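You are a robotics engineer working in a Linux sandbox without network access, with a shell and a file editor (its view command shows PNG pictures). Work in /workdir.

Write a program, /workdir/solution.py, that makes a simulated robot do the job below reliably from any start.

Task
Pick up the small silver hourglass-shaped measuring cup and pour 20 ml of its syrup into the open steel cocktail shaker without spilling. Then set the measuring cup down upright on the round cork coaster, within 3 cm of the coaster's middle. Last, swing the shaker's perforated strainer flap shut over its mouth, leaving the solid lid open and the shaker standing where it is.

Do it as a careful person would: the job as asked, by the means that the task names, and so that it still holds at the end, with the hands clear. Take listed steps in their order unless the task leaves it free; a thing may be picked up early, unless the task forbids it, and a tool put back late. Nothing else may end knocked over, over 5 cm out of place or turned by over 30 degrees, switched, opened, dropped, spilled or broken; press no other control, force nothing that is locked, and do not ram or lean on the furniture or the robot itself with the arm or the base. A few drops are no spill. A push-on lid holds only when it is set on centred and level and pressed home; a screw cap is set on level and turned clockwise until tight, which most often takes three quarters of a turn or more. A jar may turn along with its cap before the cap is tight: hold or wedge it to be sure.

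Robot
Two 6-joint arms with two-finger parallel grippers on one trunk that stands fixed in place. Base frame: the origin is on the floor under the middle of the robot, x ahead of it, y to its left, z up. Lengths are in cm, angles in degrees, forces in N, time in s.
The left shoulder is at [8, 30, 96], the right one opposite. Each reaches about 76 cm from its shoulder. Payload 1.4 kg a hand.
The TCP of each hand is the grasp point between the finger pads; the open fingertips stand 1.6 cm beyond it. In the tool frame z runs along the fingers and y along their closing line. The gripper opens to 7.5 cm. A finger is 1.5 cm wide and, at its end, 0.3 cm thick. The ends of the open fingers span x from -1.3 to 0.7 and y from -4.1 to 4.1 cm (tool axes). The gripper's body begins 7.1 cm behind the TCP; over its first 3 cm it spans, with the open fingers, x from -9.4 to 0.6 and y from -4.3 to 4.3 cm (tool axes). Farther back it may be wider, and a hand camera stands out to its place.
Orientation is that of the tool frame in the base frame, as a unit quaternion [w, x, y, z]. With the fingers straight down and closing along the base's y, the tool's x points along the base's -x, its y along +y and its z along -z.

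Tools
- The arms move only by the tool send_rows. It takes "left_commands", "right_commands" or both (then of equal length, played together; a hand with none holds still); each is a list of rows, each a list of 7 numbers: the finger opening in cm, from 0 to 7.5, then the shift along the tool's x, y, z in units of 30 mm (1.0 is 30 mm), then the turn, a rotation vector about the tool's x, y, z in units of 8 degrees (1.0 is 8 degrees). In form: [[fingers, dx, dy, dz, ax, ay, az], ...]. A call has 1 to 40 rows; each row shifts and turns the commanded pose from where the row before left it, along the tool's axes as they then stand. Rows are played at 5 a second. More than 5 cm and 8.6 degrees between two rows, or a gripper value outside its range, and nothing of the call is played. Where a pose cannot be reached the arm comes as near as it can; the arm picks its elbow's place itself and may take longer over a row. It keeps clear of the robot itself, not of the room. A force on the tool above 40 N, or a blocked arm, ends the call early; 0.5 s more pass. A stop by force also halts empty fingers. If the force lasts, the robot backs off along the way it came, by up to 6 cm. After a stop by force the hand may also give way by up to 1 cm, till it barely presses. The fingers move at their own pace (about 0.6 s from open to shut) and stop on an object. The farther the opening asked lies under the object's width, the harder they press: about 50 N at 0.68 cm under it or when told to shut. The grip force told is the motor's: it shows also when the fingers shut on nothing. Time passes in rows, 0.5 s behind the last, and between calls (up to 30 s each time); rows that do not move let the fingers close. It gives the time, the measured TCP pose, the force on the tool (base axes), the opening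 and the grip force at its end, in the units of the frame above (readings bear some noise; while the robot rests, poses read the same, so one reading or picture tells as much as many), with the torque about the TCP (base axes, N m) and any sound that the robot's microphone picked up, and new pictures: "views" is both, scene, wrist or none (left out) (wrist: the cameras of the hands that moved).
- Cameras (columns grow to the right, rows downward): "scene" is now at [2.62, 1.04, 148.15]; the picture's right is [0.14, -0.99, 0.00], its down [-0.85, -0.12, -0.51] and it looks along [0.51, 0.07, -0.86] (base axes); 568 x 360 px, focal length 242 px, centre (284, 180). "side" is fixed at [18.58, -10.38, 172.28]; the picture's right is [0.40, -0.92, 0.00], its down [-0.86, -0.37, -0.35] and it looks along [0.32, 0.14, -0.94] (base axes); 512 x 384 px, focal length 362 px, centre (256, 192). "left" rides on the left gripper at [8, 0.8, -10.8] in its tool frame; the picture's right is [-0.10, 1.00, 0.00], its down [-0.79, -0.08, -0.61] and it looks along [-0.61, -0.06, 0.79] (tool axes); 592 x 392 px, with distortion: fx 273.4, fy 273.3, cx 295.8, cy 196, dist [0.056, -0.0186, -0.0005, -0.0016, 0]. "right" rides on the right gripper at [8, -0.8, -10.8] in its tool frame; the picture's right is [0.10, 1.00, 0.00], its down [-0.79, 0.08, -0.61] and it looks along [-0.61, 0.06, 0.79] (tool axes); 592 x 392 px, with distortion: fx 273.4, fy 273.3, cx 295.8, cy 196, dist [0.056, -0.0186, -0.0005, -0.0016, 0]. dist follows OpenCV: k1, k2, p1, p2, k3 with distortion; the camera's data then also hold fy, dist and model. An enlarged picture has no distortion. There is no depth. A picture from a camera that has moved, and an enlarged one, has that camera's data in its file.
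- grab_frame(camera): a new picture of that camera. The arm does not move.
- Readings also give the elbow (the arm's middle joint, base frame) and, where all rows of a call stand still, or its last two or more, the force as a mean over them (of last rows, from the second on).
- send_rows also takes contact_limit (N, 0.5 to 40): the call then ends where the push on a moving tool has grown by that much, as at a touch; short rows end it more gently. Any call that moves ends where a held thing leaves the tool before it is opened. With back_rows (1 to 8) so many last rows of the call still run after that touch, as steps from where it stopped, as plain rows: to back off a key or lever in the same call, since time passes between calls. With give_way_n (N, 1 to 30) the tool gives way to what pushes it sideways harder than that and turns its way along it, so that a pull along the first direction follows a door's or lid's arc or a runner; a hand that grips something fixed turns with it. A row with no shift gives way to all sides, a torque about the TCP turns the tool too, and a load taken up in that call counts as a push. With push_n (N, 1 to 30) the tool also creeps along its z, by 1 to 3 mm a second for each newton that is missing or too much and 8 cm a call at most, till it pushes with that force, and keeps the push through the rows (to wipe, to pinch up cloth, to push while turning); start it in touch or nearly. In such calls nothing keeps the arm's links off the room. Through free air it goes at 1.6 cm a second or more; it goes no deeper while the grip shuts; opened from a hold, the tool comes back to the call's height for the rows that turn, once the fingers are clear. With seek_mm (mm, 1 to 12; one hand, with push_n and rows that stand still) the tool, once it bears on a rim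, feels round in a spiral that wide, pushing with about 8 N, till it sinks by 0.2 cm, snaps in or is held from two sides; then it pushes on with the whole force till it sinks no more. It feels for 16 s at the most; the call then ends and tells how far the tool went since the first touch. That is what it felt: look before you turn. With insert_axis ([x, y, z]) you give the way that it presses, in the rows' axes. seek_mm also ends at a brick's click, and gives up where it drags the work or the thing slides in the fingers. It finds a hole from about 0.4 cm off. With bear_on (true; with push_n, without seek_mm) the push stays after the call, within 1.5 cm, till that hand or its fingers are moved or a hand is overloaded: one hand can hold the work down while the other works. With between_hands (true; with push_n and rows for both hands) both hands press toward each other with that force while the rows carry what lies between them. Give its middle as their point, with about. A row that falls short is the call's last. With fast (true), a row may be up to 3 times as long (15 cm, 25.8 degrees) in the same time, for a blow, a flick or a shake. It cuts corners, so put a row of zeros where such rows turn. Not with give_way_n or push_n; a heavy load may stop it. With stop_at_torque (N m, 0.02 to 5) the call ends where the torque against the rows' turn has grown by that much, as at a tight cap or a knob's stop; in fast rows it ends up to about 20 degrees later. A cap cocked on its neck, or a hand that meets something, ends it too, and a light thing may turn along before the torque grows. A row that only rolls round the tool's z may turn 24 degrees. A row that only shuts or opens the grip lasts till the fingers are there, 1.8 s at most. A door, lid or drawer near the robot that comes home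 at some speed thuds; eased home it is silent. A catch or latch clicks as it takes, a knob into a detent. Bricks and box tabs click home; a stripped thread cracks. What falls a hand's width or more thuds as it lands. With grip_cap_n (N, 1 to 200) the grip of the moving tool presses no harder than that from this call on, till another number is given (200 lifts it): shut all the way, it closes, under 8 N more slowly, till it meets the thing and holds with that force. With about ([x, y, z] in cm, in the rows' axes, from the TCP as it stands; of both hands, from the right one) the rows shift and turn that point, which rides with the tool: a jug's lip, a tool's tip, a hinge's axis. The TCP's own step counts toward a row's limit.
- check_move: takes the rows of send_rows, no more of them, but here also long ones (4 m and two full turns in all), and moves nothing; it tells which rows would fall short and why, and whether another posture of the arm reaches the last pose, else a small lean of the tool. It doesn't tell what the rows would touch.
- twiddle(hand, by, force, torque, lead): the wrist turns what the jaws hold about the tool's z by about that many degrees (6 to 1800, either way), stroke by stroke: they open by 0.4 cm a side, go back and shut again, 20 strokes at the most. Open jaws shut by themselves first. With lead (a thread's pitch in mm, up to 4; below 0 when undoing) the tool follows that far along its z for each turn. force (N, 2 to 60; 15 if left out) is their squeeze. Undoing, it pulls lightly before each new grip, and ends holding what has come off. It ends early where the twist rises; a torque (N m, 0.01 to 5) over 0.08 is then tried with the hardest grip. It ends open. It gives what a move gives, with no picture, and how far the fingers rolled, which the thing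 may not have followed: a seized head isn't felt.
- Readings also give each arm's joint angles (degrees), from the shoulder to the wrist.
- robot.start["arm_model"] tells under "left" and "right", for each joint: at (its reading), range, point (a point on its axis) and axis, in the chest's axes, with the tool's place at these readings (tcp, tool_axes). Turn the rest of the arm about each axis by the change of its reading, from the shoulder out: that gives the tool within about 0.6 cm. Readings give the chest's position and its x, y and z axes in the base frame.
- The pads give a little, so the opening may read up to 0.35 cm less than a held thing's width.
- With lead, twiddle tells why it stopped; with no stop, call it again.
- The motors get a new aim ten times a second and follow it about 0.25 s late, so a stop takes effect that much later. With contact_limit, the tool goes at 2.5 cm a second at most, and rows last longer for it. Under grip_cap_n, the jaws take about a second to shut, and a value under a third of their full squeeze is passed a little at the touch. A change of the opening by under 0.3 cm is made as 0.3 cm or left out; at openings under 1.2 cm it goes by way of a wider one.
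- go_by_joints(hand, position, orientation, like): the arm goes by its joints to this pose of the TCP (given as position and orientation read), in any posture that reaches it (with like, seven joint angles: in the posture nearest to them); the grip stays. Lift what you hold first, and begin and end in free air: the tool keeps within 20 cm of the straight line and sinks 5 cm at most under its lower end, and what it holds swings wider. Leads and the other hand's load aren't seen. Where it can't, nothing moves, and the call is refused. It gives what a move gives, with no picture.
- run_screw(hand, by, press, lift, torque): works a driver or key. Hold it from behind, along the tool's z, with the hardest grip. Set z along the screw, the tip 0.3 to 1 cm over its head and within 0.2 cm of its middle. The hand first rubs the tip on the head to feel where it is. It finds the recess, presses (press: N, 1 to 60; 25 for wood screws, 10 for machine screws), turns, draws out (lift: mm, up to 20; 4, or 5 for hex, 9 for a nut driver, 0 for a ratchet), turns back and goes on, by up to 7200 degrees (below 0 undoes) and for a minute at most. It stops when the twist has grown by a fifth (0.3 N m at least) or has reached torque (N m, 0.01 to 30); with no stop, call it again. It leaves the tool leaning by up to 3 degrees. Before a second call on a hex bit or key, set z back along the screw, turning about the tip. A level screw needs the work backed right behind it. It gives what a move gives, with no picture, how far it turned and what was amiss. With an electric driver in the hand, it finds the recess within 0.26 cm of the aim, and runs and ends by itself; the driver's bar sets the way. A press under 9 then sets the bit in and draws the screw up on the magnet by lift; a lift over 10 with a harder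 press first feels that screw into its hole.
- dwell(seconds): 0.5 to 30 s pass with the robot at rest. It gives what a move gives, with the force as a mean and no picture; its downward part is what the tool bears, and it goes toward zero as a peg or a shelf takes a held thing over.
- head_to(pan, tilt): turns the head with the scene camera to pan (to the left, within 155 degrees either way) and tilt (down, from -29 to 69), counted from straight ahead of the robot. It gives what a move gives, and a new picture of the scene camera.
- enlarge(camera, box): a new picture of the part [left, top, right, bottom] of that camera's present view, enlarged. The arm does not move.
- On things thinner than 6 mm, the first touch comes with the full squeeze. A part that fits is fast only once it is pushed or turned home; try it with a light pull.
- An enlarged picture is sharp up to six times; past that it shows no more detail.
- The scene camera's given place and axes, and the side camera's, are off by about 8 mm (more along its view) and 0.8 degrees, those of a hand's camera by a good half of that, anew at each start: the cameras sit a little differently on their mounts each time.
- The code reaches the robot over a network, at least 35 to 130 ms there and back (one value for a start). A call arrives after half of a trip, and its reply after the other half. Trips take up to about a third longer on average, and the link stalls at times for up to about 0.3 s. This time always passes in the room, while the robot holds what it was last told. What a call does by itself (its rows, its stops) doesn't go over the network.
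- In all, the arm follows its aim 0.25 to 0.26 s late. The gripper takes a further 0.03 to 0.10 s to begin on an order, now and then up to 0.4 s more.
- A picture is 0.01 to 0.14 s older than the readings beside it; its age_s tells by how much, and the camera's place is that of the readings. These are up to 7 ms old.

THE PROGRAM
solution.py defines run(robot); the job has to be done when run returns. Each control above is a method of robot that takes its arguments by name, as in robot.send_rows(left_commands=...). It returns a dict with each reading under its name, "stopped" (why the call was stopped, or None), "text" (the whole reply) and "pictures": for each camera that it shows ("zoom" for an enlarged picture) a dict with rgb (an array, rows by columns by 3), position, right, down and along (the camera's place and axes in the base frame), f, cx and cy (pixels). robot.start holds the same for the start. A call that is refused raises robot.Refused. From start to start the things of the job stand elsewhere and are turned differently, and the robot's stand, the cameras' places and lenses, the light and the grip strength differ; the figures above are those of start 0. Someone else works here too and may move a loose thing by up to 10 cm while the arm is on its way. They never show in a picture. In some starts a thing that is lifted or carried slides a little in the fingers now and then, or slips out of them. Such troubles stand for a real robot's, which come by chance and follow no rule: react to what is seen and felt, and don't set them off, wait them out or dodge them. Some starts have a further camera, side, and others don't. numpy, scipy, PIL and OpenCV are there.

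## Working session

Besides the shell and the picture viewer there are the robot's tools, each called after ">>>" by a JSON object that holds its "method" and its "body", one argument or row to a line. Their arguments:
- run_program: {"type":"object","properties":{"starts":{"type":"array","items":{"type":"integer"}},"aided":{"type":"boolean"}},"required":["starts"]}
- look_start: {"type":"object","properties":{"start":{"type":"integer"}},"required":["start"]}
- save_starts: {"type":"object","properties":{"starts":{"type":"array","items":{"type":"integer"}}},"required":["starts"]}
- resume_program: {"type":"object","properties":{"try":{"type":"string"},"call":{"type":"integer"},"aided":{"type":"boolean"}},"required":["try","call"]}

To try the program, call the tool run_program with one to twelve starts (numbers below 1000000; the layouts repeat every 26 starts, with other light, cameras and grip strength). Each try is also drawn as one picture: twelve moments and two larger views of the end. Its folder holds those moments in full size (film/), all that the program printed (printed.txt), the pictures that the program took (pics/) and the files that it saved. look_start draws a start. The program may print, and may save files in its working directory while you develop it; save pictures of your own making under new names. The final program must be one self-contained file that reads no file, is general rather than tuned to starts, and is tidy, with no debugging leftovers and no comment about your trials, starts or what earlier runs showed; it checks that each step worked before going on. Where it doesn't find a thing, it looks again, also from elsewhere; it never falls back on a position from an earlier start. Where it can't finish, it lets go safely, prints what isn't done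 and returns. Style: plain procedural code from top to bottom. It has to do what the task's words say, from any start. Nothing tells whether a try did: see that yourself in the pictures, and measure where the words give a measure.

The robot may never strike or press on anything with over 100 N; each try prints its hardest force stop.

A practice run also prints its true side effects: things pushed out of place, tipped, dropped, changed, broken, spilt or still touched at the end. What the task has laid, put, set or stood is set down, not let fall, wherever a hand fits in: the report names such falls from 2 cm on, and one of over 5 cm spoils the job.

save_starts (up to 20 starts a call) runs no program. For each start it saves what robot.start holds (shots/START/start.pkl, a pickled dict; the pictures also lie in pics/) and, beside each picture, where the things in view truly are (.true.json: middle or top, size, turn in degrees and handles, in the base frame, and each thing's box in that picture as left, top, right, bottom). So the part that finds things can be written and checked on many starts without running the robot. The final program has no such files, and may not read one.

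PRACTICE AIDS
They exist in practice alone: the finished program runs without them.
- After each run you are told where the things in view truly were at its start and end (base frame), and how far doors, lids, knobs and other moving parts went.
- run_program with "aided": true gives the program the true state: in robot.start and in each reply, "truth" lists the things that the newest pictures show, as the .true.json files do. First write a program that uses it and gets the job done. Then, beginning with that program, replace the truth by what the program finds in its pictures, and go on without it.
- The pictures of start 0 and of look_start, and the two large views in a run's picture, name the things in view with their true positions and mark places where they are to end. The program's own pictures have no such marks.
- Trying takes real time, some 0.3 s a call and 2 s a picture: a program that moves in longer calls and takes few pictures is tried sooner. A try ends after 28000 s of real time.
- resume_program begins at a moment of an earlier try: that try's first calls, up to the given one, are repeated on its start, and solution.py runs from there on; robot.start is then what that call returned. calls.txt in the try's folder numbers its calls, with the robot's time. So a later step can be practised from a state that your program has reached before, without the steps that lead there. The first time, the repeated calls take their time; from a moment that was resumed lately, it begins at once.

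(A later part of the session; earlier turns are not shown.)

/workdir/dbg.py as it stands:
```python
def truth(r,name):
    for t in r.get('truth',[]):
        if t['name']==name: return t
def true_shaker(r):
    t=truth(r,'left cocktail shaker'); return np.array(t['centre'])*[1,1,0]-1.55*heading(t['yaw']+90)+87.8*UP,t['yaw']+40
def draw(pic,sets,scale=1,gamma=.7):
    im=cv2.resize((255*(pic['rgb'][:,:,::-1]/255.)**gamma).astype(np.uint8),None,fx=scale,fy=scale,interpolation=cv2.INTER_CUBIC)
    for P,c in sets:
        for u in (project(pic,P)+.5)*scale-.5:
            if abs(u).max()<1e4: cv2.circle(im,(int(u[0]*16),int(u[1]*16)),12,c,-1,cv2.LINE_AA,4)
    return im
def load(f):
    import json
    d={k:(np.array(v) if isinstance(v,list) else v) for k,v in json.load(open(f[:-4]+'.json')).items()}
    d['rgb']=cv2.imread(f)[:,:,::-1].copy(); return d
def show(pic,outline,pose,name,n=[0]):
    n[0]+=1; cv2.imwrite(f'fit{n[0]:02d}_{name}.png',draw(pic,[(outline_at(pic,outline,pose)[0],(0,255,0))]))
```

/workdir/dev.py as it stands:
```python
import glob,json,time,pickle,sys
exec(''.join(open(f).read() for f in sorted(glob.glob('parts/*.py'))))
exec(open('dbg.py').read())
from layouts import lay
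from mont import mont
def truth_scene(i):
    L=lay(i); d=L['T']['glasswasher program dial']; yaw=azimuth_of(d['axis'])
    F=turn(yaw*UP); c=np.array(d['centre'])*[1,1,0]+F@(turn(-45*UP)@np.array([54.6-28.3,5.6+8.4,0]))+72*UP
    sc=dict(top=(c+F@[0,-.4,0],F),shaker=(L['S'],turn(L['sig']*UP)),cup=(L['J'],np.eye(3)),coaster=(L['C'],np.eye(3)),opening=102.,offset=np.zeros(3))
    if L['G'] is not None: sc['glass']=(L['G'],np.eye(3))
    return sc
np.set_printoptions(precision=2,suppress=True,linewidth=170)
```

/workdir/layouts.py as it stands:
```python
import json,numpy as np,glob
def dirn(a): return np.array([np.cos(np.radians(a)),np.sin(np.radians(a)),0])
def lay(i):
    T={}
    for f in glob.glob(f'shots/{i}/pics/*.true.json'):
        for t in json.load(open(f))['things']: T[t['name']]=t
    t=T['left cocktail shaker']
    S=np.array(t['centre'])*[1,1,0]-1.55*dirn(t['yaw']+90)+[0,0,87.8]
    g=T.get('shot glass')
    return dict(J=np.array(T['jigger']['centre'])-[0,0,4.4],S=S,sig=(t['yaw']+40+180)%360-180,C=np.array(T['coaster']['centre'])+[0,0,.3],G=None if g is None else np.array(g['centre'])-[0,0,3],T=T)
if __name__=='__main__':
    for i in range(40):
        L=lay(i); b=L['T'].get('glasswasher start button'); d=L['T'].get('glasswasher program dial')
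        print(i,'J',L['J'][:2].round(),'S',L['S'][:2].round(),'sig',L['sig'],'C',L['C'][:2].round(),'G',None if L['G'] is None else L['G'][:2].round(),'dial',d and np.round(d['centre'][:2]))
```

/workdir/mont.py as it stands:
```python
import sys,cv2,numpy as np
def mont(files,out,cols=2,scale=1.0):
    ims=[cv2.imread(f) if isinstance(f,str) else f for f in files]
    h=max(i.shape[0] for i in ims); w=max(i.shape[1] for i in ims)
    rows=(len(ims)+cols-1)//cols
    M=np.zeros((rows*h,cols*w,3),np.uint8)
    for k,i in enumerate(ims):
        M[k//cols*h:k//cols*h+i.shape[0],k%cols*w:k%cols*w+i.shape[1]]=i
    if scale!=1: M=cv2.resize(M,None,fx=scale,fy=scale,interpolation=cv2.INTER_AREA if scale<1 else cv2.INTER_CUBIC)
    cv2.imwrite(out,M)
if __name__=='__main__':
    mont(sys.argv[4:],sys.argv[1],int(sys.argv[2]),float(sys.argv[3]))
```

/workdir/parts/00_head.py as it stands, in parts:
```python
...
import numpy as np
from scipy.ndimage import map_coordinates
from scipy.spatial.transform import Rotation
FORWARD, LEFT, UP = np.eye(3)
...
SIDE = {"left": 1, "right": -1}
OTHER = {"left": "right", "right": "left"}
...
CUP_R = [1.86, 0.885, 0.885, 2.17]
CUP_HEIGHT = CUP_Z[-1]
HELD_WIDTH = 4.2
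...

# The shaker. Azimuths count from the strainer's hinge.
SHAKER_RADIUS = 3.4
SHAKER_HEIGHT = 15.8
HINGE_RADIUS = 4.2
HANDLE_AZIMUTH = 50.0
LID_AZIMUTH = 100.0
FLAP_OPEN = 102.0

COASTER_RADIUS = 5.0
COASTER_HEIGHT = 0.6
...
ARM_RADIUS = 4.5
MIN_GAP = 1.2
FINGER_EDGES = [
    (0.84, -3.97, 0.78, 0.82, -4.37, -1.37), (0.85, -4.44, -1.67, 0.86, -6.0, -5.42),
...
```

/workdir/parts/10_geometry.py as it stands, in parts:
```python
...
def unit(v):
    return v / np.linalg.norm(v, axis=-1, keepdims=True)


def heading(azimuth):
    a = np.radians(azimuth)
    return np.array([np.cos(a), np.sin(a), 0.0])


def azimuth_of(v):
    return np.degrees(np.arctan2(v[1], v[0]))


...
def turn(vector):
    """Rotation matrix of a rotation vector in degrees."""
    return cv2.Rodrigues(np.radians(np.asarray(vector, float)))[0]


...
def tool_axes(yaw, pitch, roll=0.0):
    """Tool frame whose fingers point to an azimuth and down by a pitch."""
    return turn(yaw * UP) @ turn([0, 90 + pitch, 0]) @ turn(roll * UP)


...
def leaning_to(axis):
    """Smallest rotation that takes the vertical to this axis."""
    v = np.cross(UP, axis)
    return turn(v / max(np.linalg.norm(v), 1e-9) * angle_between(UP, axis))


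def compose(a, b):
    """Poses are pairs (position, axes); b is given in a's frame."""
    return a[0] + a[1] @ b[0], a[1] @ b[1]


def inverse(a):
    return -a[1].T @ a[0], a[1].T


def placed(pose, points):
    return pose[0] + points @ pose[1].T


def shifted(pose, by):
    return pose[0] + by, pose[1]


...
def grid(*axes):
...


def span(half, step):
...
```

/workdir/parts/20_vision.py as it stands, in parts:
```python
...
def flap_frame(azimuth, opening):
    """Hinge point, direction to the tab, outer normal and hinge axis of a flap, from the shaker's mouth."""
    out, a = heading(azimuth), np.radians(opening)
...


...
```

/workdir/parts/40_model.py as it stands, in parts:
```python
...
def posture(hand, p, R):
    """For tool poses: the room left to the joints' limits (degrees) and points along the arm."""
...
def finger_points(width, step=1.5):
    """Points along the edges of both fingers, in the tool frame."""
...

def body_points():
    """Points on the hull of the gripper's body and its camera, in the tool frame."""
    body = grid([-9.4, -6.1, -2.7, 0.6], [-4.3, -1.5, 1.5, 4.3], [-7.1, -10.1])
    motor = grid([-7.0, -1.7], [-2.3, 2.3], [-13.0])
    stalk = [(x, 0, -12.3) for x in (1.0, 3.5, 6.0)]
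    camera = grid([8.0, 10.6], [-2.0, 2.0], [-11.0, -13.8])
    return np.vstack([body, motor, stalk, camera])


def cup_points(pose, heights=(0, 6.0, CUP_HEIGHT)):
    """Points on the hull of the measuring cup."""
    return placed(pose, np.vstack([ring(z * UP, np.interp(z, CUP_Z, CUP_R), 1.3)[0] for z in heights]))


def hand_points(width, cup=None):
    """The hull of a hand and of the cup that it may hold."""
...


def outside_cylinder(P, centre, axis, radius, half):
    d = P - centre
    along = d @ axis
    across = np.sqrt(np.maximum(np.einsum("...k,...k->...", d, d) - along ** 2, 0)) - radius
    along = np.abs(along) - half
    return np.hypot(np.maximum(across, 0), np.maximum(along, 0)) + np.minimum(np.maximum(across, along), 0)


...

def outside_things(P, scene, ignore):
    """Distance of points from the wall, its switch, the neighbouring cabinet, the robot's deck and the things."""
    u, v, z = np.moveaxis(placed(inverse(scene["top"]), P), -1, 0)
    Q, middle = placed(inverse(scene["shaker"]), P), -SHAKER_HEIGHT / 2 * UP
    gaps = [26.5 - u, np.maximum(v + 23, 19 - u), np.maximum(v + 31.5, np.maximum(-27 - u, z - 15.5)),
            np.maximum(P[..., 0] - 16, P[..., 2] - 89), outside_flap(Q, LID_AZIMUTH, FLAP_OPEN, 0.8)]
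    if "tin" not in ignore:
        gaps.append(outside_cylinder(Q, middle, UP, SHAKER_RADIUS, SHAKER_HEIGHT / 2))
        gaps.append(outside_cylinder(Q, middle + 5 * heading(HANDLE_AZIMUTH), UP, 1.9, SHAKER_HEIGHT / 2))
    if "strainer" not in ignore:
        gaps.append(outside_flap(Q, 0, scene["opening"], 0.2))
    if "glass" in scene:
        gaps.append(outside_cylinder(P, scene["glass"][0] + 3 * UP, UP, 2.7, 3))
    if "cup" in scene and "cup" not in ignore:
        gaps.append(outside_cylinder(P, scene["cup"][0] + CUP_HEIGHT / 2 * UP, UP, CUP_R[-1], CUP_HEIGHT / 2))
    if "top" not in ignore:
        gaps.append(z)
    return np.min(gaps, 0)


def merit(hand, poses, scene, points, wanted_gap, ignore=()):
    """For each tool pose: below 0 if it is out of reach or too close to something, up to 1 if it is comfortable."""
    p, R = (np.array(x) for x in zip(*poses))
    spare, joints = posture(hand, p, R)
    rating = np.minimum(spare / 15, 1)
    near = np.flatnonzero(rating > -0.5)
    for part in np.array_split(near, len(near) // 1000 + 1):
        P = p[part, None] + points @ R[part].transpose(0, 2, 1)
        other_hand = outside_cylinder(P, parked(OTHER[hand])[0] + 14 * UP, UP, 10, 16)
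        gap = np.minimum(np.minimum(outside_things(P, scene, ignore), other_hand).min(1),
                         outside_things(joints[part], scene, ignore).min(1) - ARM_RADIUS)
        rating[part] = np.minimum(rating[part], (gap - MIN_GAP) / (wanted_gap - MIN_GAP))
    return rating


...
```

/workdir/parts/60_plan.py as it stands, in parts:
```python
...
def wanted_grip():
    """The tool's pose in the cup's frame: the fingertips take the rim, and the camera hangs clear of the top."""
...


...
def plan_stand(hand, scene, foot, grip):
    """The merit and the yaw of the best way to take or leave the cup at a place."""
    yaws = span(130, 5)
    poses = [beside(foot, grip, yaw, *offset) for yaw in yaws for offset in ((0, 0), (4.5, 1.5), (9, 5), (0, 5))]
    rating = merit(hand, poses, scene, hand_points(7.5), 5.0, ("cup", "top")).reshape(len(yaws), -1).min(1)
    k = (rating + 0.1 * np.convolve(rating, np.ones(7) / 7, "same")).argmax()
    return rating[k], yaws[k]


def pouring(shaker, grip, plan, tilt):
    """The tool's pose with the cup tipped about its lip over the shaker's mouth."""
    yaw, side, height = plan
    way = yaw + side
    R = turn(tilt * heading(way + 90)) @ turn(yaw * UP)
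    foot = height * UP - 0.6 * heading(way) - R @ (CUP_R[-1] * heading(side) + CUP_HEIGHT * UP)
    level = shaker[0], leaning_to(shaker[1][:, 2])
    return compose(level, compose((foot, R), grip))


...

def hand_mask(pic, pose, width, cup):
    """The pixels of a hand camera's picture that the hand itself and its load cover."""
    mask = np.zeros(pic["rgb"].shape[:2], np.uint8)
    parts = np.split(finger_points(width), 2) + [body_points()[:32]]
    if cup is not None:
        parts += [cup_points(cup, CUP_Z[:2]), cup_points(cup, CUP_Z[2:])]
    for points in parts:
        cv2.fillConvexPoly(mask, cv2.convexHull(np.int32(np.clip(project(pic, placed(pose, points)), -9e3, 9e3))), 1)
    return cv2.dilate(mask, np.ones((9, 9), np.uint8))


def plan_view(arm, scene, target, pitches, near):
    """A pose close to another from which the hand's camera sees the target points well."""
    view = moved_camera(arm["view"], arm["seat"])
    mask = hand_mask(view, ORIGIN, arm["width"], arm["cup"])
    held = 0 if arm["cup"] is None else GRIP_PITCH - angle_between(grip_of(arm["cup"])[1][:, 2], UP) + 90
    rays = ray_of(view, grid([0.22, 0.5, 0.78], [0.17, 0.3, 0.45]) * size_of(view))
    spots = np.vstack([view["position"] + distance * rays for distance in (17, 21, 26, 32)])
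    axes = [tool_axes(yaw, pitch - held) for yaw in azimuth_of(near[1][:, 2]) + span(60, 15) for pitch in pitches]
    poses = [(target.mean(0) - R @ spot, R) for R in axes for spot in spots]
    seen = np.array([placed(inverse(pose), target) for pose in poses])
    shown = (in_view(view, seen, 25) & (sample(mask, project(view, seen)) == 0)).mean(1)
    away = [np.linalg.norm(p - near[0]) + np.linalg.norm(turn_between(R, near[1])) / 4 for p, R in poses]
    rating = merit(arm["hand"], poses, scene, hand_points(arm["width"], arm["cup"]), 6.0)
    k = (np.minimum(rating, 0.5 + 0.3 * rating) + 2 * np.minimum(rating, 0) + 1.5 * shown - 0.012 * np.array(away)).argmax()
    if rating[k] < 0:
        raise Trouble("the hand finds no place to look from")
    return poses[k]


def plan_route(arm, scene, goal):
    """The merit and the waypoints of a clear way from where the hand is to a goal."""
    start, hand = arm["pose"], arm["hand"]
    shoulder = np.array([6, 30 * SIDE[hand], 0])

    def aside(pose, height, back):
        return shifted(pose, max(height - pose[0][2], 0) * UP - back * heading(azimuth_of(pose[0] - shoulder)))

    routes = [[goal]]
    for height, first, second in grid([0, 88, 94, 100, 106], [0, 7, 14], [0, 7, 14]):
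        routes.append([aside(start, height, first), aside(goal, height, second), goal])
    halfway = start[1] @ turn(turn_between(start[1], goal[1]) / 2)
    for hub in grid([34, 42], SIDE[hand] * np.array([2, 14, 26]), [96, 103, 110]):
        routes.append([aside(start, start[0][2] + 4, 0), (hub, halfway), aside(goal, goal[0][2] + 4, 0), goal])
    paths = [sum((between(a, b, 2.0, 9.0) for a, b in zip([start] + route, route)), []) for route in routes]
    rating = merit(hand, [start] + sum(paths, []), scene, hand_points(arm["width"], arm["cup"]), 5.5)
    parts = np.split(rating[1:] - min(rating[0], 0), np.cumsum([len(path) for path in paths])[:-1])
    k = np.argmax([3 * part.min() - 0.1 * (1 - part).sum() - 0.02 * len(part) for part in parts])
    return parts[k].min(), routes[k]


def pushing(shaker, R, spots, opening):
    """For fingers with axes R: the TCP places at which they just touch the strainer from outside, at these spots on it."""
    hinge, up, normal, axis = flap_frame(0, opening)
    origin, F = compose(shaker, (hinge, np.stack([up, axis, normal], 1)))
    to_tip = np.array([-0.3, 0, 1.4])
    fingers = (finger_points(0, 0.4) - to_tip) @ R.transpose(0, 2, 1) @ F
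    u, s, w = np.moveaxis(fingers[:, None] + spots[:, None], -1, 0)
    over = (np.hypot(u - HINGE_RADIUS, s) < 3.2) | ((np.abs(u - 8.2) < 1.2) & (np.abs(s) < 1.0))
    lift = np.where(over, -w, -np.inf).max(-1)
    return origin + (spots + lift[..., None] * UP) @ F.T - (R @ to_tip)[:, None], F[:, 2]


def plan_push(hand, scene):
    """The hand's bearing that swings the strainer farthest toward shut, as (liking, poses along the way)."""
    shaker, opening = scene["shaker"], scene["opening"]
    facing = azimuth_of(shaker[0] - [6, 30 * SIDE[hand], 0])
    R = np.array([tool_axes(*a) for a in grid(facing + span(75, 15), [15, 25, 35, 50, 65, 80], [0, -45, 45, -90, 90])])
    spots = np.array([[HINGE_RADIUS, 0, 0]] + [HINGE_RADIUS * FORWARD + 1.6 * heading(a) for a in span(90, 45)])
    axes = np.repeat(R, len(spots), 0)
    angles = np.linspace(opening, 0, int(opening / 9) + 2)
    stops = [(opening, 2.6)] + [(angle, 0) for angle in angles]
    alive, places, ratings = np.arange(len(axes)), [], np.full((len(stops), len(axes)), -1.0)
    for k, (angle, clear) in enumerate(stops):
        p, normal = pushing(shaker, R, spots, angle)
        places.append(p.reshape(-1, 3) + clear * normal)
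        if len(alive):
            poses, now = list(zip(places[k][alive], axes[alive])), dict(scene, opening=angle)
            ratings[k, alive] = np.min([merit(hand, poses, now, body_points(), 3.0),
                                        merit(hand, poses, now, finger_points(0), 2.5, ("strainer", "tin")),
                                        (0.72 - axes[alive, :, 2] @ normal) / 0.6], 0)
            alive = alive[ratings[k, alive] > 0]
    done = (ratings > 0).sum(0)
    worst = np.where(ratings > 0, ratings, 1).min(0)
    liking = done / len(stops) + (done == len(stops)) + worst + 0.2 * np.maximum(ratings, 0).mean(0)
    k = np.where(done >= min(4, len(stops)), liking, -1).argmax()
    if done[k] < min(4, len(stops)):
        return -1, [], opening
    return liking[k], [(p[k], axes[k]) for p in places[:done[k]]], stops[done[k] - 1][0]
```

```bash
cd /workdir; cat > t20.py <<'EOF'
from dev import *
def pp(hand,scene,opening,lim=.9):
    shaker=scene["shaker"]
    facing = azimuth_of(shaker[0] - [6, 30 * SIDE[hand], 0])
    A=grid(facing + span(60, 7.5), [5,10,15,20,27,35,50,65], [0, -30,30,-60,60, -90, 90])
    R = np.array([tool_axes(*a) for a in A])
    spots = np.array([[HINGE_RADIUS, 0, 0]] + [HINGE_RADIUS * FORWARD + 1.7 * heading(a) for a in span(90, 45)]+[[7,0,0],[8.0,0,0]])
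    axes = np.repeat(R, len(spots), 0)
    angles = np.linspace(opening, 0, int(opening / 9) + 2)
    stops = [(opening, 2.2)] + [(angle, 0) for angle in angles]
    T=[]
    for k, (angle, clear) in enumerate(stops):
        p, normal = pushing(shaker, R, spots, angle); p=p.reshape(-1,3)+clear*normal
        poses, now = list(zip(p, axes)), dict(scene, opening=angle)
        T.append([posture(hand,p,axes)[0]/15,merit(hand, poses, now, body_points(), 3.0),merit(hand, poses, now, finger_points(0), 2.5, ("strainer", "tin")),(lim - axes[:, :, 2] @ normal) / 0.6])
    T=np.array(T); r=T.min(1)
    print(' per stop best',r.max(1))
    for n in (5,8,len(r)):
        k=r[:n].min(0).argmax(); print('  first',n,T[:n,:,k].min(0),A[k//len(spots)]-[facing,0,0],spots[k%len(spots)][:2])
for i in (8,11,13,15,16,23):
    sc=truth_scene(i); sc['cup']=sc['coaster']; print(i); pp('left',sc,102)
EOF
python3 t20.py
```

```text
8
 per stop best [0.89 0.76 0.75 0.65 0.48 0.37 0.56 0.69 0.93 1.   1.   1.   1.   1.  ]
  first 5 [ 0.1  -0.05  0.1   0.33] [15. 20.  0.] [8. 0.]
  first 8 [-0.27 -0.27 -0.58  0.2 ] [22.5 20.   0. ] [8. 0.]
  first 14 [-0.27 -0.27 -0.58  0.2 ] [22.5 20.   0. ] [8. 0.]
11
 per stop best [1.   1.   1.   1.   1.   1.   1.   1.   1.   1.   1.   0.86 0.92 0.83]
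  first 5 [2.1  1.   1.   2.54] [-30.   5.   0.] [4.2 0. ]
  first 8 [2.1  1.   0.59 2.44] [-30.   5.   0.] [4.2 0. ]
  first 14 [ 1.92 -0.08 -0.12  2.07] [-37.5  20.    0. ] [4.2 0. ]
13
 per stop best [1.   1.   1.   1.   1.   1.   0.64 0.51 0.25 0.29 0.29 0.43 0.72 0.78]
  first 5 [1.17 1.   1.   2.3 ] [-37.5   5.   30. ] [5.9 0. ]
  first 8 [0.38 0.38 0.08 2.39] [-45.   5.  30.] [4.2 0. ]
  first 14 [-0.2  -0.43 -0.55  0.33] [ 37.5  27.  -30. ] [8. 0.]
15
 per stop best [0.87 0.83 0.91 0.97 0.94 1.   1.   1.   1.   1.   1.   1.   1.   1.  ]
  first 5 [0.92 0.44 0.51 0.49] [-15.  27.   0.] [8. 0.]
  first 8 [0.13 0.13 0.13 0.26] [ 0. 35. 30.] [8. 0.]
  first 14 [1.09 0.47 0.29 0.1 ] [ 7.5 27.  30. ] [8. 0.]
16
 per stop best [-0.01  0.05  0.14  0.04  0.19  0.17  0.4   0.58  0.94  1.    1.    1.    1.    1.  ]
  first 5 [-0.36 -0.45 -0.39  0.31] [ 7.5 10.   0. ] [8. 0.]
  first 8 [-0.74 -0.74 -0.74  0.17] [15. 10. 30.] [8. 0.]
  first 14 [-0.74 -0.74 -0.74  0.17] [15. 10. 30.] [8. 0.]
23
 per stop best [-0.5  -0.17 -0.01  0.07  0.36  0.47  0.77  0.91  1.    1.    1.    1.    1.    1.  ]
  first 5 [-0.64 -0.64 -0.64  0.16] [ 0. 10. 30.] [8. 0.]
  first 8 [-0.64 -0.64 -0.72  0.16] [ 0. 10. 30.] [8. 0.]
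  first 14 [-0.64 -0.64 -0.72  0.16] [ 0. 10. 30.] [8. 0.]
```

```bash
cd /workdir; python3 - <<'EOF'
s=open('parts/40_model.py').read()
a=s.index('def body_points():'); b=s.index('def cup_points')
s=s[:a]+'''def body_points():
    """Points on the hull of the gripper's body and its camera, in the tool frame."""
    body = grid([-9.4, -6.1, -2.7], [-4.3, -1.5, 1.5, 4.3], [-7.1, -10.1])
    underside = grid([0.6], np.linspace(-4.3, 4.3, 6), [-7.1, -8.6, -10.1])
    motor = grid([-7.0, -1.7], [-2.3, 2.3], [-13.0])
    stalk = [(x, 0, -12.3) for x in (1.0, 3.5, 6.0)]
    camera = grid([8.0, 10.6], [-2.0, 2.0], [-11.0, -13.8])
    return np.vstack([body, underside, motor, stalk, camera])


'''+s[b:]
a=s.index('def outside_cylinder'); b=s.index('def outside_things')
s=s[:a]+'''def outside_both(a, b):
    """Distance from a solid, given the distances along two of its independent directions."""
    return np.hypot(np.maximum(a, 0), np.maximum(b, 0)) + np.minimum(np.maximum(a, b), 0)


def outside_column(P, foot, radius, height):
    x, y, z = np.moveaxis(P - foot, -1, 0)
    return outside_both(np.hypot(x, y) - radius, np.abs(z - height / 2) - height / 2)


def outside_flap(Q, azimuth, opening, radius, dome):
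    hinge, up, normal, axis = flap_frame(azimuth, opening)
    u, s, w = ((Q - hinge) @ direction for direction in (up, axis, normal))
    off_centre = np.hypot(u - HINGE_RADIUS, s)
    disc = outside_both(off_centre - radius, np.maximum(-0.3 - w, w - 0.3 - dome * np.maximum(1 - off_centre ** 2 / radius ** 2, 0)))
    tab = outside_both(outside_both(np.abs(u - 8.2) - 1.2, np.abs(s) - 1.0), np.abs(w - 0.3) - 0.2)
    return np.minimum(disc, tab)


'''+s[b:]
a=s.index('    Q, middle ='); b=s.index('def merit')
s=s[:a]+'''    Q, foot = placed(inverse(scene["shaker"]), P), -SHAKER_HEIGHT * UP
    gaps = [27 - u, np.maximum(v + 22.5, 19 - u), np.maximum(v + 31, np.maximum(-27 - u, z - 15.5)),
            np.maximum(P[..., 0] - 16, P[..., 2] - 89), outside_flap(Q, LID_AZIMUTH, FLAP_OPEN, 3.5, 1.2)]
    if "tin" not in ignore:
        gaps.append(outside_column(Q, foot, SHAKER_RADIUS, SHAKER_HEIGHT))
        gaps.append(outside_column(Q, foot + 5 * heading(HANDLE_AZIMUTH), 2.1, SHAKER_HEIGHT - 0.8))
    if "strainer" not in ignore:
        gaps.append(outside_flap(Q, 0, scene["opening"], 3.2, 0))
    if "glass" in scene:
        gaps.append(outside_column(P, scene["glass"][0], 2.7, 6))
    if "cup" in scene and "cup" not in ignore:
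        gaps.append(outside_column(P, scene["cup"][0], CUP_R[-1], CUP_HEIGHT))
    if "top" not in ignore:
        gaps.append(z)
    return np.min(gaps, 0)


def merit(hand, poses, scene, points, gaps, ignore=()):
    """For each tool pose: below 0 if it is out of reach or too close to something, up to 1 if it is comfortable.

    Gaps are the least and the wanted clearance.
    """
    p, R = (np.array(x) for x in zip(*poses))
    spare, joints = posture(hand, p, R)
    rating = np.minimum(spare / 15, 1)
    near = np.flatnonzero(rating > -0.3)
    for part in np.array_split(near, len(near) // 500 + 1):
        P = p[part, None] + points @ R[part].transpose(0, 2, 1)
        other_hand = outside_column(P, parked(OTHER[hand])[0] - 2 * UP, 10, 32)
        gap = np.minimum(np.minimum(outside_things(P, scene, ignore), other_hand).min(1),
                         outside_things(joints[part], scene, ignore).min(1) - ARM_RADIUS)
        rating[part] = np.minimum(rating[part], (gap - gaps[0]) / (gaps[1] - gaps[0]))
    return np.where(spare / 15 > -0.3, rating, rating - 5)


def parked(hand):
    return np.array([28.0, 34.0 * SIDE[hand], 95.0]), tool_axes(0, 90)


'''
open('parts/40_model.py','w').write(s)

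s=open('parts/60_plan.py').read()
s=s.replace('hand_points(7.5), 5.0,','hand_points(7.5), (1.2, 5.0),').replace('arm["cup"]), 6.0)','arm["cup"]), (2.0, 6.0))').replace('arm["cup"]), 5.5)','arm["cup"]), (1.2, 5.5))').replace('body_points()[:32]','body_points()[:42]')
a=s.index('def pouring('); b=s.index('def hand_mask')
s=s[:a]+'''def pouring(shaker, grip, yaw, side, tilt, height):
    """The tool's pose with the cup tipped toward one side of the hand, its lip at a height over the shaker's mouth."""
    way = yaw + side
    R = turn(tilt * heading(way + 90)) @ turn(yaw * UP)
    foot = height * UP - 0.7 * heading(way) - R @ (CUP_R[-1] * heading(side) + CUP_HEIGHT * UP)
    return compose((shaker[0], leaning_to(shaker[1][:, 2])), compose((foot, R), grip))


def plan_pour(hand, scene, grip):
    """The merit of the best way to pour, low and forward past the fingertips, as (yaw, side, heights at POUR_TILTS)."""
    facing = azimuth_of(scene["shaker"][0] - [6, 30 * SIDE[hand], 0])
    options = grid(facing + span(60, 10), [-120, -105, -90, -75, -60, -45, 45, 60, 75, 90, 105, 120])
    heights = np.arange(4.0, 16.1, 1.0)
    poses = [pouring(scene["shaker"], grip, *option, tilt, 0) for tilt in POUR_TILTS for option in options]
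    poses = [shifted(pose, height * UP) for height in heights for pose in poses]
    rating = merit(hand, poses, scene, hand_points(HELD_WIDTH, inverse(grip)), (1.0, 3.0), ("cup",))
    rating = rating.reshape(len(heights), len(POUR_TILTS), len(options))
    rating[:, 1:] = np.minimum(rating[:, 1:], np.pad(rating, ((0, 1), (0, 0), (0, 0)), "edge")[1:, :-1])
    cost = np.exp(-5 * np.maximum(rating, -3)) + 0.012 * heights[:, None, None]
    for t in range(len(POUR_TILTS) - 2, -1, -1):
        cost[:, t] += minimum_filter(cost[:, t + 1], (3, 1), mode="nearest")
    h, k = np.unravel_index((cost[:, 0] + 0.008 * np.abs(options[:, 1])).argmin(), cost[:, 0].shape)
    steps = [h]
    for t in range(1, len(POUR_TILTS)):
        steps.append(min(np.clip(steps[-1] + np.array([0, -1, 1]), 0, len(heights) - 1), key=lambda h: cost[h, t, k]))
    return min(rating[h, t, k] for t, h in enumerate(steps)), (*options[k], heights[steps])


'''+s[b:]
a=s.index('def pushing(')
s=s[:a]+'''def pushing(shaker, R, spots, opening):
    """For shut fingers with axes R: the TCP places at which they touch the strainer from outside, at spots on it."""
    hinge, up, normal, axis = flap_frame(0, opening)
    origin, F = compose(shaker, (hinge, np.stack([up, axis, normal], 1)))
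    tip = np.array([0.2, 0, 1.5])
    fingers = (finger_points(0, 0.4)[np.abs(finger_points(0, 0.4)[:, 2]) < 3.4] - tip) @ R.transpose(0, 2, 1) @ F
    u, s, w = np.moveaxis(fingers[:, None] + spots[:, None], -1, 0)
    on_tab = (np.abs(u - 8.2) < 1.3) & (np.abs(s) < 0.9)
    lift = np.where(on_tab, 0.25 - w, np.where(np.hypot(u - HINGE_RADIUS, s) < 3.2, -w, -9)).max(-1)
    return (origin + (spots + lift[..., None] * UP) @ F.T - (R @ tip)[:, None]).reshape(-1, 3), F[:, 2]


def plan_push(hand, scene):
    """The cost and the poses of the best way to swing the strainer shut. The first pose stands clear of it."""
    shaker, opening = scene["shaker"], scene["opening"]
    facing = azimuth_of(shaker[0] - [6, 30 * SIDE[hand], 0])
    ranges = facing + span(60, 10), [6, 11, 16, 22, 29, 37, 46, 56, 67], span(80, 20)
    R = np.array([tool_axes(*angles) for angles in grid(*ranges)])
    spots = np.array([HINGE_RADIUS * FORWARD + 1.6 * heading(a) for a in (-90, 0, 90)] + [u * FORWARD for u in (4.2, 7.2, 8.3)])
    axes, shape = np.repeat(R, len(spots), 0), [len(r) for r in ranges] + [len(spots)]
    angles = np.linspace(opening, 0, int(opening / 9) + 2)
    places, costs = [], []
    for k, angle in enumerate([opening, *angles]):
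        p, normal = pushing(shaker, R, spots, angle)
        hooking = axes[:, :, 2] @ normal
        places.append(p + (k == 0) * 1.8 * unit(normal - np.maximum(hooking, 0)[:, None] * axes[:, :, 2]))
        poses, now = list(zip(places[-1], axes)), dict(scene, opening=angle)
        rating = np.min([merit(hand, poses, now, body_points(), (0.4, 2.8)), (0.9 - hooking) / 0.7,
                         merit(hand, poses, now, finger_points(0), (0.4, 2.8), ("strainer", "tin"))], 0)
        costs.append(np.exp(-5 * np.maximum(rating, -3)).reshape(shape) + [0.03, 0.02, 0.03, 0, 0.08, 0.15])
    changes = grid([-1, 0, 1], [-1, 0, 1], [-1, 0, 1], [0])
    effort = 0.05 * np.abs(changes).sum(1)
    totals = [costs[-1]]
    for cost in costs[-2:0:-1]:
        totals.insert(0, cost + grey_erosion(totals[0], structure=-effort.reshape(3, 3, 3, 1), mode="nearest"))
    states = [np.unravel_index((costs[0] + totals[0]).argmin(), shape)] * 2
    for total in totals[1:]:
        nearby = np.clip(states[-1] + changes, 0, np.array(shape) - 1)
        states.append(tuple(nearby[(total[tuple(nearby.T)] + effort).argmin()]))
    picks = [np.ravel_multi_index(state, shape) for state in states]
    global DBG; DBG=(np.array([-np.log(cost[state]-[0.03, 0.02, 0.03, 0, 0.08, 0.15][state[3]])/5 for cost, state in zip(costs, states)]),[''.join('%x'%x for x in s) for s in states])
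    return max(cost[state] for cost, state in zip(costs, states)), [(p[k], axes[k]) for p, k in zip(places, picks)]
'''
open('parts/60_plan.py','w').write(s)
s=open('parts/00_head.py').read()
s=s.replace('from scipy.ndimage import map_coordinates','from scipy.ndimage import grey_erosion, map_coordinates, minimum_filter').replace('MIN_GAP = 1.2\n','')
s=s.replace('\n# The shaker.','POUR_TILTS = np.array([18.0, 30, 42, 54, 66, 78])\n\n# The shaker.')
open('parts/00_head.py','w').write(s)
EOF
cat > t18.py <<'EOF'
import dev
from dev import *
f=lambda x:'('+','.join(f'{v:.2g}' if abs(v)<1.01 else f'{v:.0f}' for v in np.hstack(x))+')'
for i in range(26):
    sc=truth_scene(i); G=wanted_grip(); out=[]; t=time.time()
    for hand in SIDE:
        m,(y,b,H)=plan_pour(hand,sc,G)
        out.append(hand[0].upper()+f([m,y,b,H]))
    t1=time.time()-t; t=time.time(); P=[]
    for hand in SIDE:
        c,ps=plan_push(hand,dict(sc,cup=sc['coaster'])); P.append((c,hand,dev.DBG))
    c,hand,D=min(P,key=lambda p:p[0])
    print(i,*out,hand[0],f'{c:.2f} {D[0].min():.2f}@{D[0].argmin()}',*D[1][1::3],round(t1,1),round(time.time()-t,1),sep=' ')
EOF
python3 t18.py
```

```text
0 L(0.88,-56,-60,11,10,9,8,9,10) R(-0.17,35,-105,10,11,12,13,14,15) l 0.01 1.00@0 1053 1053 1053 1053 1053 0.7 3.9
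1 L(0.061,-13,-105,16,15,15,14,13,12) R(0.22,26,-120,10,9,8,9,10,11) r 0.01 1.00@0 4023 4023 4023 4023 4023 0.5 2.5
2 L(0.82,-59,-75,11,10,9,8,9,10) R(0.88,-5,-60,11,11,11,11,11,11) l 0.01 1.00@0 3003 3003 3003 3003 3003 0.8 4.2
3 L(0.85,-46,-45,11,10,9,8,7,6) R(0.48,-5,-45,11,10,9,8,7,8) l 0.01 1.00@0 8003 8003 8003 8003 8003 0.9 5.0
4 L(0.88,-60,-60,11,10,9,8,8,9) R(0.59,23,-90,12,12,13,14,14,14) l 0.01 1.00@0 4003 4003 4003 4003 4003 0.7 3.7
5 L(0.91,28,45,11,10,9,8,8,9) R(0.76,50,60,11,10,9,8,7,7) r 0.01 1.00@0 a003 a003 a003 a003 a003 0.8 4.9
6 L(0.37,-34,75,11,10,9,8,7,7) R(0.53,-10,-45,11,10,9,8,7,6) r 0.01 1.00@0 7373 7373 7373 7373 7373 0.7 3.2
7 L(0.74,25,45,11,10,9,8,7,8) R(0.46,38,45,11,10,9,8,7,6) r 0.01 1.00@0 a003 a003 a003 a003 a003 0.9 6.3
8 L(0.67,-0.88,75,11,11,11,11,11,12) R(0.21,29,120,10,9,10,11,12,13) l 0.34 0.27@3 6224 8354 9274 9284 9284 0.7 3.1
9 L(0.91,-60,-45,11,10,9,8,8,9) R(0.83,25,-90,13,13,13,14,14,14) l 0.01 1.00@0 1063 1063 1063 1063 1063 1.0 5.6
10 L(0.91,-64,-45,11,10,9,8,7,8) R(0.31,40,-105,12,13,14,15,15,15) l 0.01 1.00@0 4003 4003 4003 4003 4003 0.9 5.5
11 L(0.56,11,60,14,13,12,11,11,11) R(0.14,42,105,10,10,11,12,13,14) l 0.03 0.69@13 3143 2143 1143 1143 1143 0.8 4.1
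12 L(0.51,-11,45,11,10,9,8,7,6) R(0.88,0.38,-60,11,10,9,8,8,9) l 0.01 1.00@0 9003 9003 9003 9003 9003 1.1 6.5
13 L(0.85,-24,90,13,13,13,14,14,14) R(0.8,36,90,11,10,10,11,12,13) l 1.09 -0.02@13 2053 2053 1053 1043 2033 0.7 3.5
14 L(0.68,-40,75,11,10,9,8,7,8) R(0.88,14,-75,11,10,9,8,9,10) l 0.01 1.00@0 a003 a003 a003 a003 a003 1.0 4.9
15 L(0.73,23,45,11,10,9,8,8,9) R(0.42,36,90,10,9,8,7,8,9) l 0.10 0.51@0 4321 6541 9541 9541 9541 0.8 3.8
16 L(0.44,-5,90,11,11,12,12,12,13) R(-14,-29,-45,4,4,4,4,4,4) l 0.54 0.19@0 6135 6245 7375 8375 8375 0.4 2.1
17 L(0.8,-74,-45,11,10,9,8,7,7) R(0.81,-6,-60,11,10,9,9,10,10) l 0.01 1.00@0 4003 4003 4003 4003 4003 1.1 6.0
18 L(0.86,-21,45,11,10,9,8,7,6) R(0.91,-16,-45,11,10,9,8,7,8) r 0.01 1.00@0 4123 4123 4123 4123 4123 1.1 7.4
19 L(0.76,42,60,13,12,12,11,11,11) R(0.88,71,75,11,10,10,10,11,12) l 0.01 1.00@0 0443 0443 0443 0443 0443 1.1 5.9
20 L(0.73,-27,-75,12,12,12,12,12,12) R(-7,51,105,4,5,6,7,8,9) l 0.01 1.00@0 2053 2053 2053 2053 2053 0.5 3.5
21 L(0.91,26,45,11,10,9,8,8,9) R(0.91,69,45,11,10,9,8,7,8) r 0.01 0.86@0 c323 c323 c323 c323 c323 1.2 6.8
22 L(0.91,25,45,11,10,9,8,8,9) R(0.87,72,45,11,10,9,8,7,6) r 0.03 0.72@0 c223 c323 c323 c323 c323 1.1 6.2
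23 L(0.53,-8,75,11,10,9,10,10,11) R(-6,40,105,4,4,4,4,5,6) l 1.60 -0.07@0 6135 5355 7365 7365 7365 0.5 2.2
24 L(0.18,-38,90,10,9,8,7,6,7) R(0.65,12,-75,11,10,9,8,7,8) r 0.01 1.00@0 6003 6003 6003 6003 6003 0.6 2.8
25 L(0.91,-76,-45,11,10,9,8,7,8) R(0.83,21,-75,12,12,12,12,12,12) l 0.01 1.00@0 3003 3003 3003 3003 3003 0.8 4.9
```

```bash
cd /workdir; python3 - <<'EOF'
s=open('parts/60_plan.py').read()
s=s.replace('''        rating = np.min([merit(hand, poses, now, body_points(), (0.4, 2.8)), (0.9 - hooking) / 0.7,
''','''        rating = np.min([merit(hand, poses, now, body_points(), (0.4, 2.8)), (0.9 - hooking) / 0.7, (angle / 40 - 0.1 - hooking) / 0.5,
''')
s=s.replace('''        totals.insert(0, cost + grey_erosion(totals[0], structure=-effort.reshape(3, 3, 3, 1), mode="nearest"))
''','''        onward = grey_erosion(totals[0], structure=-effort.reshape(3, 3, 3, 1), mode="nearest")
        totals.insert(0, cost + np.minimum(onward, totals[0].min() + FRESH_START))
''')
s=s.replace('''        states.append(tuple(nearby[(total[tuple(nearby.T)] + effort).argmin()]))
''','''        onward = total[tuple(nearby.T)] + effort
        if onward.min() > total.min() + FRESH_START and len(states) > 3:
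            break
        states.append(tuple(nearby[onward.argmin()]))
''')
open('parts/60_plan.py','w').write(s)
s=open('parts/00_head.py').read()
s=s.replace('FLAP_OPEN = 102.0\n','FLAP_OPEN = 102.0\nFRESH_START = 0.6\n')
open('parts/00_head.py','w').write(s)
EOF
cat > t21.py <<'EOF'
import dev
from dev import *
for i in (8,11,13,15,16,23,0,1,6,22):
    sc=truth_scene(i); sc['cup']=sc['coaster']; P=[]
    for hand in SIDE:
        c,ps=plan_push(hand,sc); P.append((c,hand,dev.DBG,ps))
    c,hand,D,ps=min(P,key=lambda p:p[0])
    print(i,hand[0],D[0],*D[1])
    if i in(16,23):
        for k in range(4):
            p,R=ps[k]; now=dict(sc,opening=102-8.5*max(k-1,0))
            sp,j=posture(hand,p[None],R[None]); gb=outside_things(placed(ps[k],body_points()),now,()); gf=outside_things(placed(ps[k],finger_points(0)),now,('strainer','tin'))
            print('   ',p,sp,gb.min().round(2),body_points()[gb.argmin()],gf.min().round(2),finger_points(0)[gf.argmin()],(outside_things(j,now,()).min()-4.5).round(2))
EOF
python3 t21.py
```

```text
8 l [0.73 0.54 0.77 0.42 0.38] 4252 4252 3252 3252 2252
11 l [1.   1.   1.   1.   1.   1.   1.   1.   1.   0.92 0.82 0.75 0.72 0.55] 3243 3243 2243 2243 2243 2243 2243 1243 1243 1243 1243 1243 1243 1343
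13 l [0.79 1.   1.   1.   0.93 0.66 0.53 0.58 0.44 0.24] 2053 2053 2053 2053 2053 2053 1053 1053 1053 1053
15 l [0.51 0.51 0.6  0.62 0.54 0.65 0.65 0.95 0.97 0.9  0.87 0.83 0.82 0.86] 4321 4321 4421 5531 6541 7541 8541 9541 9541 9541 9541 9541 9541 9541
16 l [0.41 0.25 0.43 0.15] 4052 4052 3052 3152
    [79.07 19.49 91.57] [11.34] 1.39 [-6.1 -4.3 -7.1] 2.59 [-2.52 -1.4  -4.5 ] 4.74
    [78.09 18.02 91.91] [17.51] 1.01 [-6.1 -4.3 -7.1] 1.12 [-2.52 -1.4  -4.5 ] 6.47
    [77.47 17.62 92.26] [11.01] 1.9 [ 10.6   2.  -11. ] 1.44 [-1.76 -0.96 -3.  ] 4.41
    [76.74 17.01 92.54] [10.31] 2.31 [-6.1 -4.3 -7.1] 0.76 [ 0.8 -1.2 -3. ] 5.36
23 l [-0.07  0.    0.22  0.36  0.37  0.51] 6135 6135 5135 5245 5355 5355
    [79.44 12.94 95.69] [-1.11] 0.25 [-9.4  4.3 -7.1] 2.78 [-9.    0.77 -6.  ] 4.5
    [78.9  11.23 95.85] [0.07] 0.54 [  0.6   -0.86 -10.1 ] 2.34 [ 0.8  2.3 -6. ] 3.81
    [77.2  10.83 96.44] [4.45] 0.92 [ 0.6  -0.86 -8.6 ] 2.39 [ 0.8  2.3 -6. ] 5.54
    [75.7  10.22 96.8 ] [6.89] 1.27 [ 0.6   0.86 -7.1 ] 1.99 [ 0.8  2.3 -6. ] 6.54
0 l [1. 1. 1. 1. 1. 1. 1. 1. 1. 1. 1. 1. 1. 1.] 2543 2543 2543 2543 2543 2543 2543 2543 2543 2543 2543 2543 2543 2543
1 r [1.   1.   1.   1.   1.   1.   1.   1.   1.   0.99 0.97 0.97 0.98 0.77] 7403 7403 7403 7403 7403 7403 7403 7403 7403 7403 7403 7403 7403 7403
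6 r [1. 1. 1. 1. 1. 1. 1. 1. 1. 1. 1. 1. 1. 1.] 7503 7503 7503 7503 7503 7503 7503 7503 7503 7503 7503 7503 7503 7503
22 l [0.65 0.71 0.87 0.9  0.58 0.9  1.   0.89 1.   1.   1.   0.93 0.88 0.83] 5783 5783 5783 6783 7773 8773 8773 8773 9773 9773 9773 9773 9773 9773
```

```bash
cd /workdir; python3 - <<'EOF'
s=open('parts/60_plan.py').read()
a=s.index('def plan_push(')
s=s[:a]+'''def push_costs(hand, scene, R, opening):
    """For each of the axes at each of the PUSH_SPOTS: the places and costs of touching the strainer, and of standing off it."""
    axes, now = np.repeat(R, len(PUSH_SPOTS), 0), dict(scene, opening=opening)
    touching, normal = pushing(scene["shaker"], R, PUSH_SPOTS * [1, 1, 0], opening)
    hooking = axes[:, :, 2] @ normal
    slant = np.minimum((0.9 - hooking) / 0.7, (opening / 40 - 0.1 - hooking) / 0.5)
    places = touching, touching + 1.7 * unit(normal - np.maximum(hooking, 0)[:, None] * axes[:, :, 2])
    usable, costs = slant > -0.1, []
    for p in places:
        poses, rating = list(zip(p[usable], axes[usable])), np.full(len(p), -3.0)
        if poses:
            rating[usable] = np.minimum(merit(hand, poses, now, body_points(), (0.3, 2.8)),
                                        merit(hand, poses, now, finger_points(0), (0.3, 2.8), ("strainer", "tin")))
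        usable = rating > -0.3
        costs.append(np.exp(-5 * np.clip(rating, -3, np.maximum(slant, -3))) + np.tile(PUSH_SPOTS[:, 2], len(R)))
    return places, costs


def plan_push(hand, scene):
    """The cost and the poses of the best stroke toward shutting the strainer; the first and last stand off it.

    The hand may turn a little from stop to stop. The stroke ends early where starting afresh is easier than going on.
    """
    facing = azimuth_of(scene["shaker"][0] - [6, 30 * SIDE[hand], 0])
    ranges = facing + span(60, 10), [7, 11, 16, 22, 29, 37, 46, 56, 67], span(75, 25)
    R = np.array([tool_axes(*angles) for angles in grid(*ranges)])
    shape = (*map(len, ranges), len(PUSH_SPOTS))
    stops = [push_costs(hand, scene, R, angle) for angle in np.linspace(scene["opening"], 0, int(scene["opening"] / 11) + 2)]
    touch, off = np.moveaxis(np.reshape([costs for _, costs in stops], (len(stops), 2, *shape)), 1, 0)
    changes = grid([-1, 0, 1], [-1, 0, 1], [-1, 0, 1], [0])
    effort = 0.05 * np.abs(changes).sum(1)
    going_on, ending = [np.full(shape, np.inf)], [touch[-1] + off[-1]]
    for k in range(len(stops) - 2, -1, -1):
        rest = np.minimum(going_on[0], ending[0])
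        going_on.insert(0, touch[k] + grey_erosion(rest, structure=-effort.reshape(3, 3, 3, 1), mode="nearest"))
        ending.insert(0, touch[k] + off[k] + 1.0 + (off[k] + going_on[0]).min())
    total = off[0] + going_on[0]
    states = [np.unravel_index(total.argmin(), shape)]
    for k in range(1, len(stops)):
        nearby = np.clip(states[-1] + changes, 0, np.array(shape) - 1)
        states.append(tuple(nearby[(np.minimum(going_on[k], ending[k])[tuple(nearby.T)] + effort).argmin()]))
        if ending[k][states[-1]] < going_on[k][states[-1]]:
            break
    picks = [np.ravel_multi_index(state, shape) for state in states]
    visits = [(0, 1)] + [(k, 0) for k in range(len(picks))] + [(len(picks) - 1, 1)]
    poses = [(stops[k][0][standing_off][picks[k]], R[picks[k] // len(PUSH_SPOTS)]) for k, standing_off in visits]
    global DBG; DBG=(np.array([-np.log(stops[k][1][o][picks[k]]-PUSH_SPOTS[states[k][3],2])/5 for k,o in visits]),[''.join('%x'%x for x in s) for s in states])
    return total.min(), poses, scene["opening"] * (1 - (len(picks) - 1) / (len(stops) - 1))
'''
open('parts/60_plan.py','w').write(s)
s=open('parts/00_head.py').read()
s=s.replace('FRESH_START = 0.6\n','''# Where a fingertip may push the strainer: the distance from the hinge, the offset along it, and a cost for the risk of missing.
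PUSH_SPOTS = np.array([(4.2, 0, 0), (5.8, 0, 0.02), (4.4, -1.6, 0.03), (4.4, 1.6, 0.03), (7.2, 0, 0.08),
                       (8.3, 0, 0.15), (8.6, -0.35, 0.3), (8.6, 0.35, 0.3)])
''')
open('parts/00_head.py','w').write(s)
EOF
cat > t21.py <<'EOF'
import dev
from dev import *
for i in (8,11,13,15,16,23,0,1,6,22):
  sc=truth_scene(i); sc['cup']=sc['coaster']
  while sc['opening']>0:
    P=[]; t=time.time()
    for hand in SIDE:
        c,ps,a=plan_push(hand,sc); P.append((c,hand,dev.DBG,ps,a))
    c,hand,D,ps,sc['opening']=min(P,key=lambda p:p[0])
    print(i,hand[0],round(c,2),round(sc['opening']),D[0],*D[1],round(time.time()-t,1))
EOF
python3 t21.py
```

```text
8 l 2.57 0 [0.57 0.42 0.61 0.3  0.43 0.49 0.63 0.57 0.59 0.64 0.62 0.55 0.55] 6224 6324 7334 8344 8354 9254 9264 9264 9364 9364 9364 3.6
11 l 0.4 0 [1.   1.   1.   1.   1.   1.   1.   1.   0.88 0.78 0.74 0.55 0.51] 3230 2230 2230 2230 2230 1230 1230 1230 1230 1230 1330 4.7
13 l 3.44 41 [0.88 1.   1.   1.   0.74 0.61 0.54 0.36 0.58] 2040 2040 2040 2040 1040 1040 1040 4.3
13 r 0.39 0 [0.6  0.6  0.85 0.77 0.72 0.55 0.55] 8160 8260 8360 8360 8360 2.2
15 l 1.09 0 [0.51 0.51 0.38 0.53 0.61 0.83 0.93 1.   1.   1.   1.   0.96 1.  ] 4310 5420 6530 7540 7550 8550 9560 9560 9560 9560 9560 4.5
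16 l 3.94 0 [0.22 0.22 0.23 0.37 0.46 0.64 0.64 0.67 0.79 0.74 0.77 0.55 0.55] 7115 6125 6235 7245 7355 7355 7355 8355 8355 8355 8355 1.9
23 l 4.92 0 [-0.01  0.02  0.29  0.41  0.61  0.84  0.94  1.    0.95  0.87  0.89  0.77  0.77] 5035 5125 5235 5345 5455 6455 7455 7455 7455 7455 7455 2.4
0 l 0.09 0 [1. 1. 1. 1. 1. 1. 1. 1. 1. 1. 1. 1. 1.] 2540 2540 2540 2540 2540 2540 2540 2540 2540 2540 2540 5.1
1 r 0.14 0 [1.   1.   1.   1.   1.   1.   0.95 0.9  0.86 0.85 0.86 0.77 0.77] 7400 7400 7400 7400 7400 7400 7400 7400 7400 7400 7400 3.8
6 r 0.09 0 [1. 1. 1. 1. 1. 1. 1. 1. 1. 1. 1. 1. 1.] 7500 7500 7500 7500 7500 7500 7500 7500 7500 7500 7500 6.2
22 r 0.26 0 [0.57 0.57 0.68 0.81 0.95 1.   1.   1.   1.   1.   1.   0.77 0.77] b410 b410 b410 b410 b410 b410 b410 b410 b410 b410 b410 9.3
```

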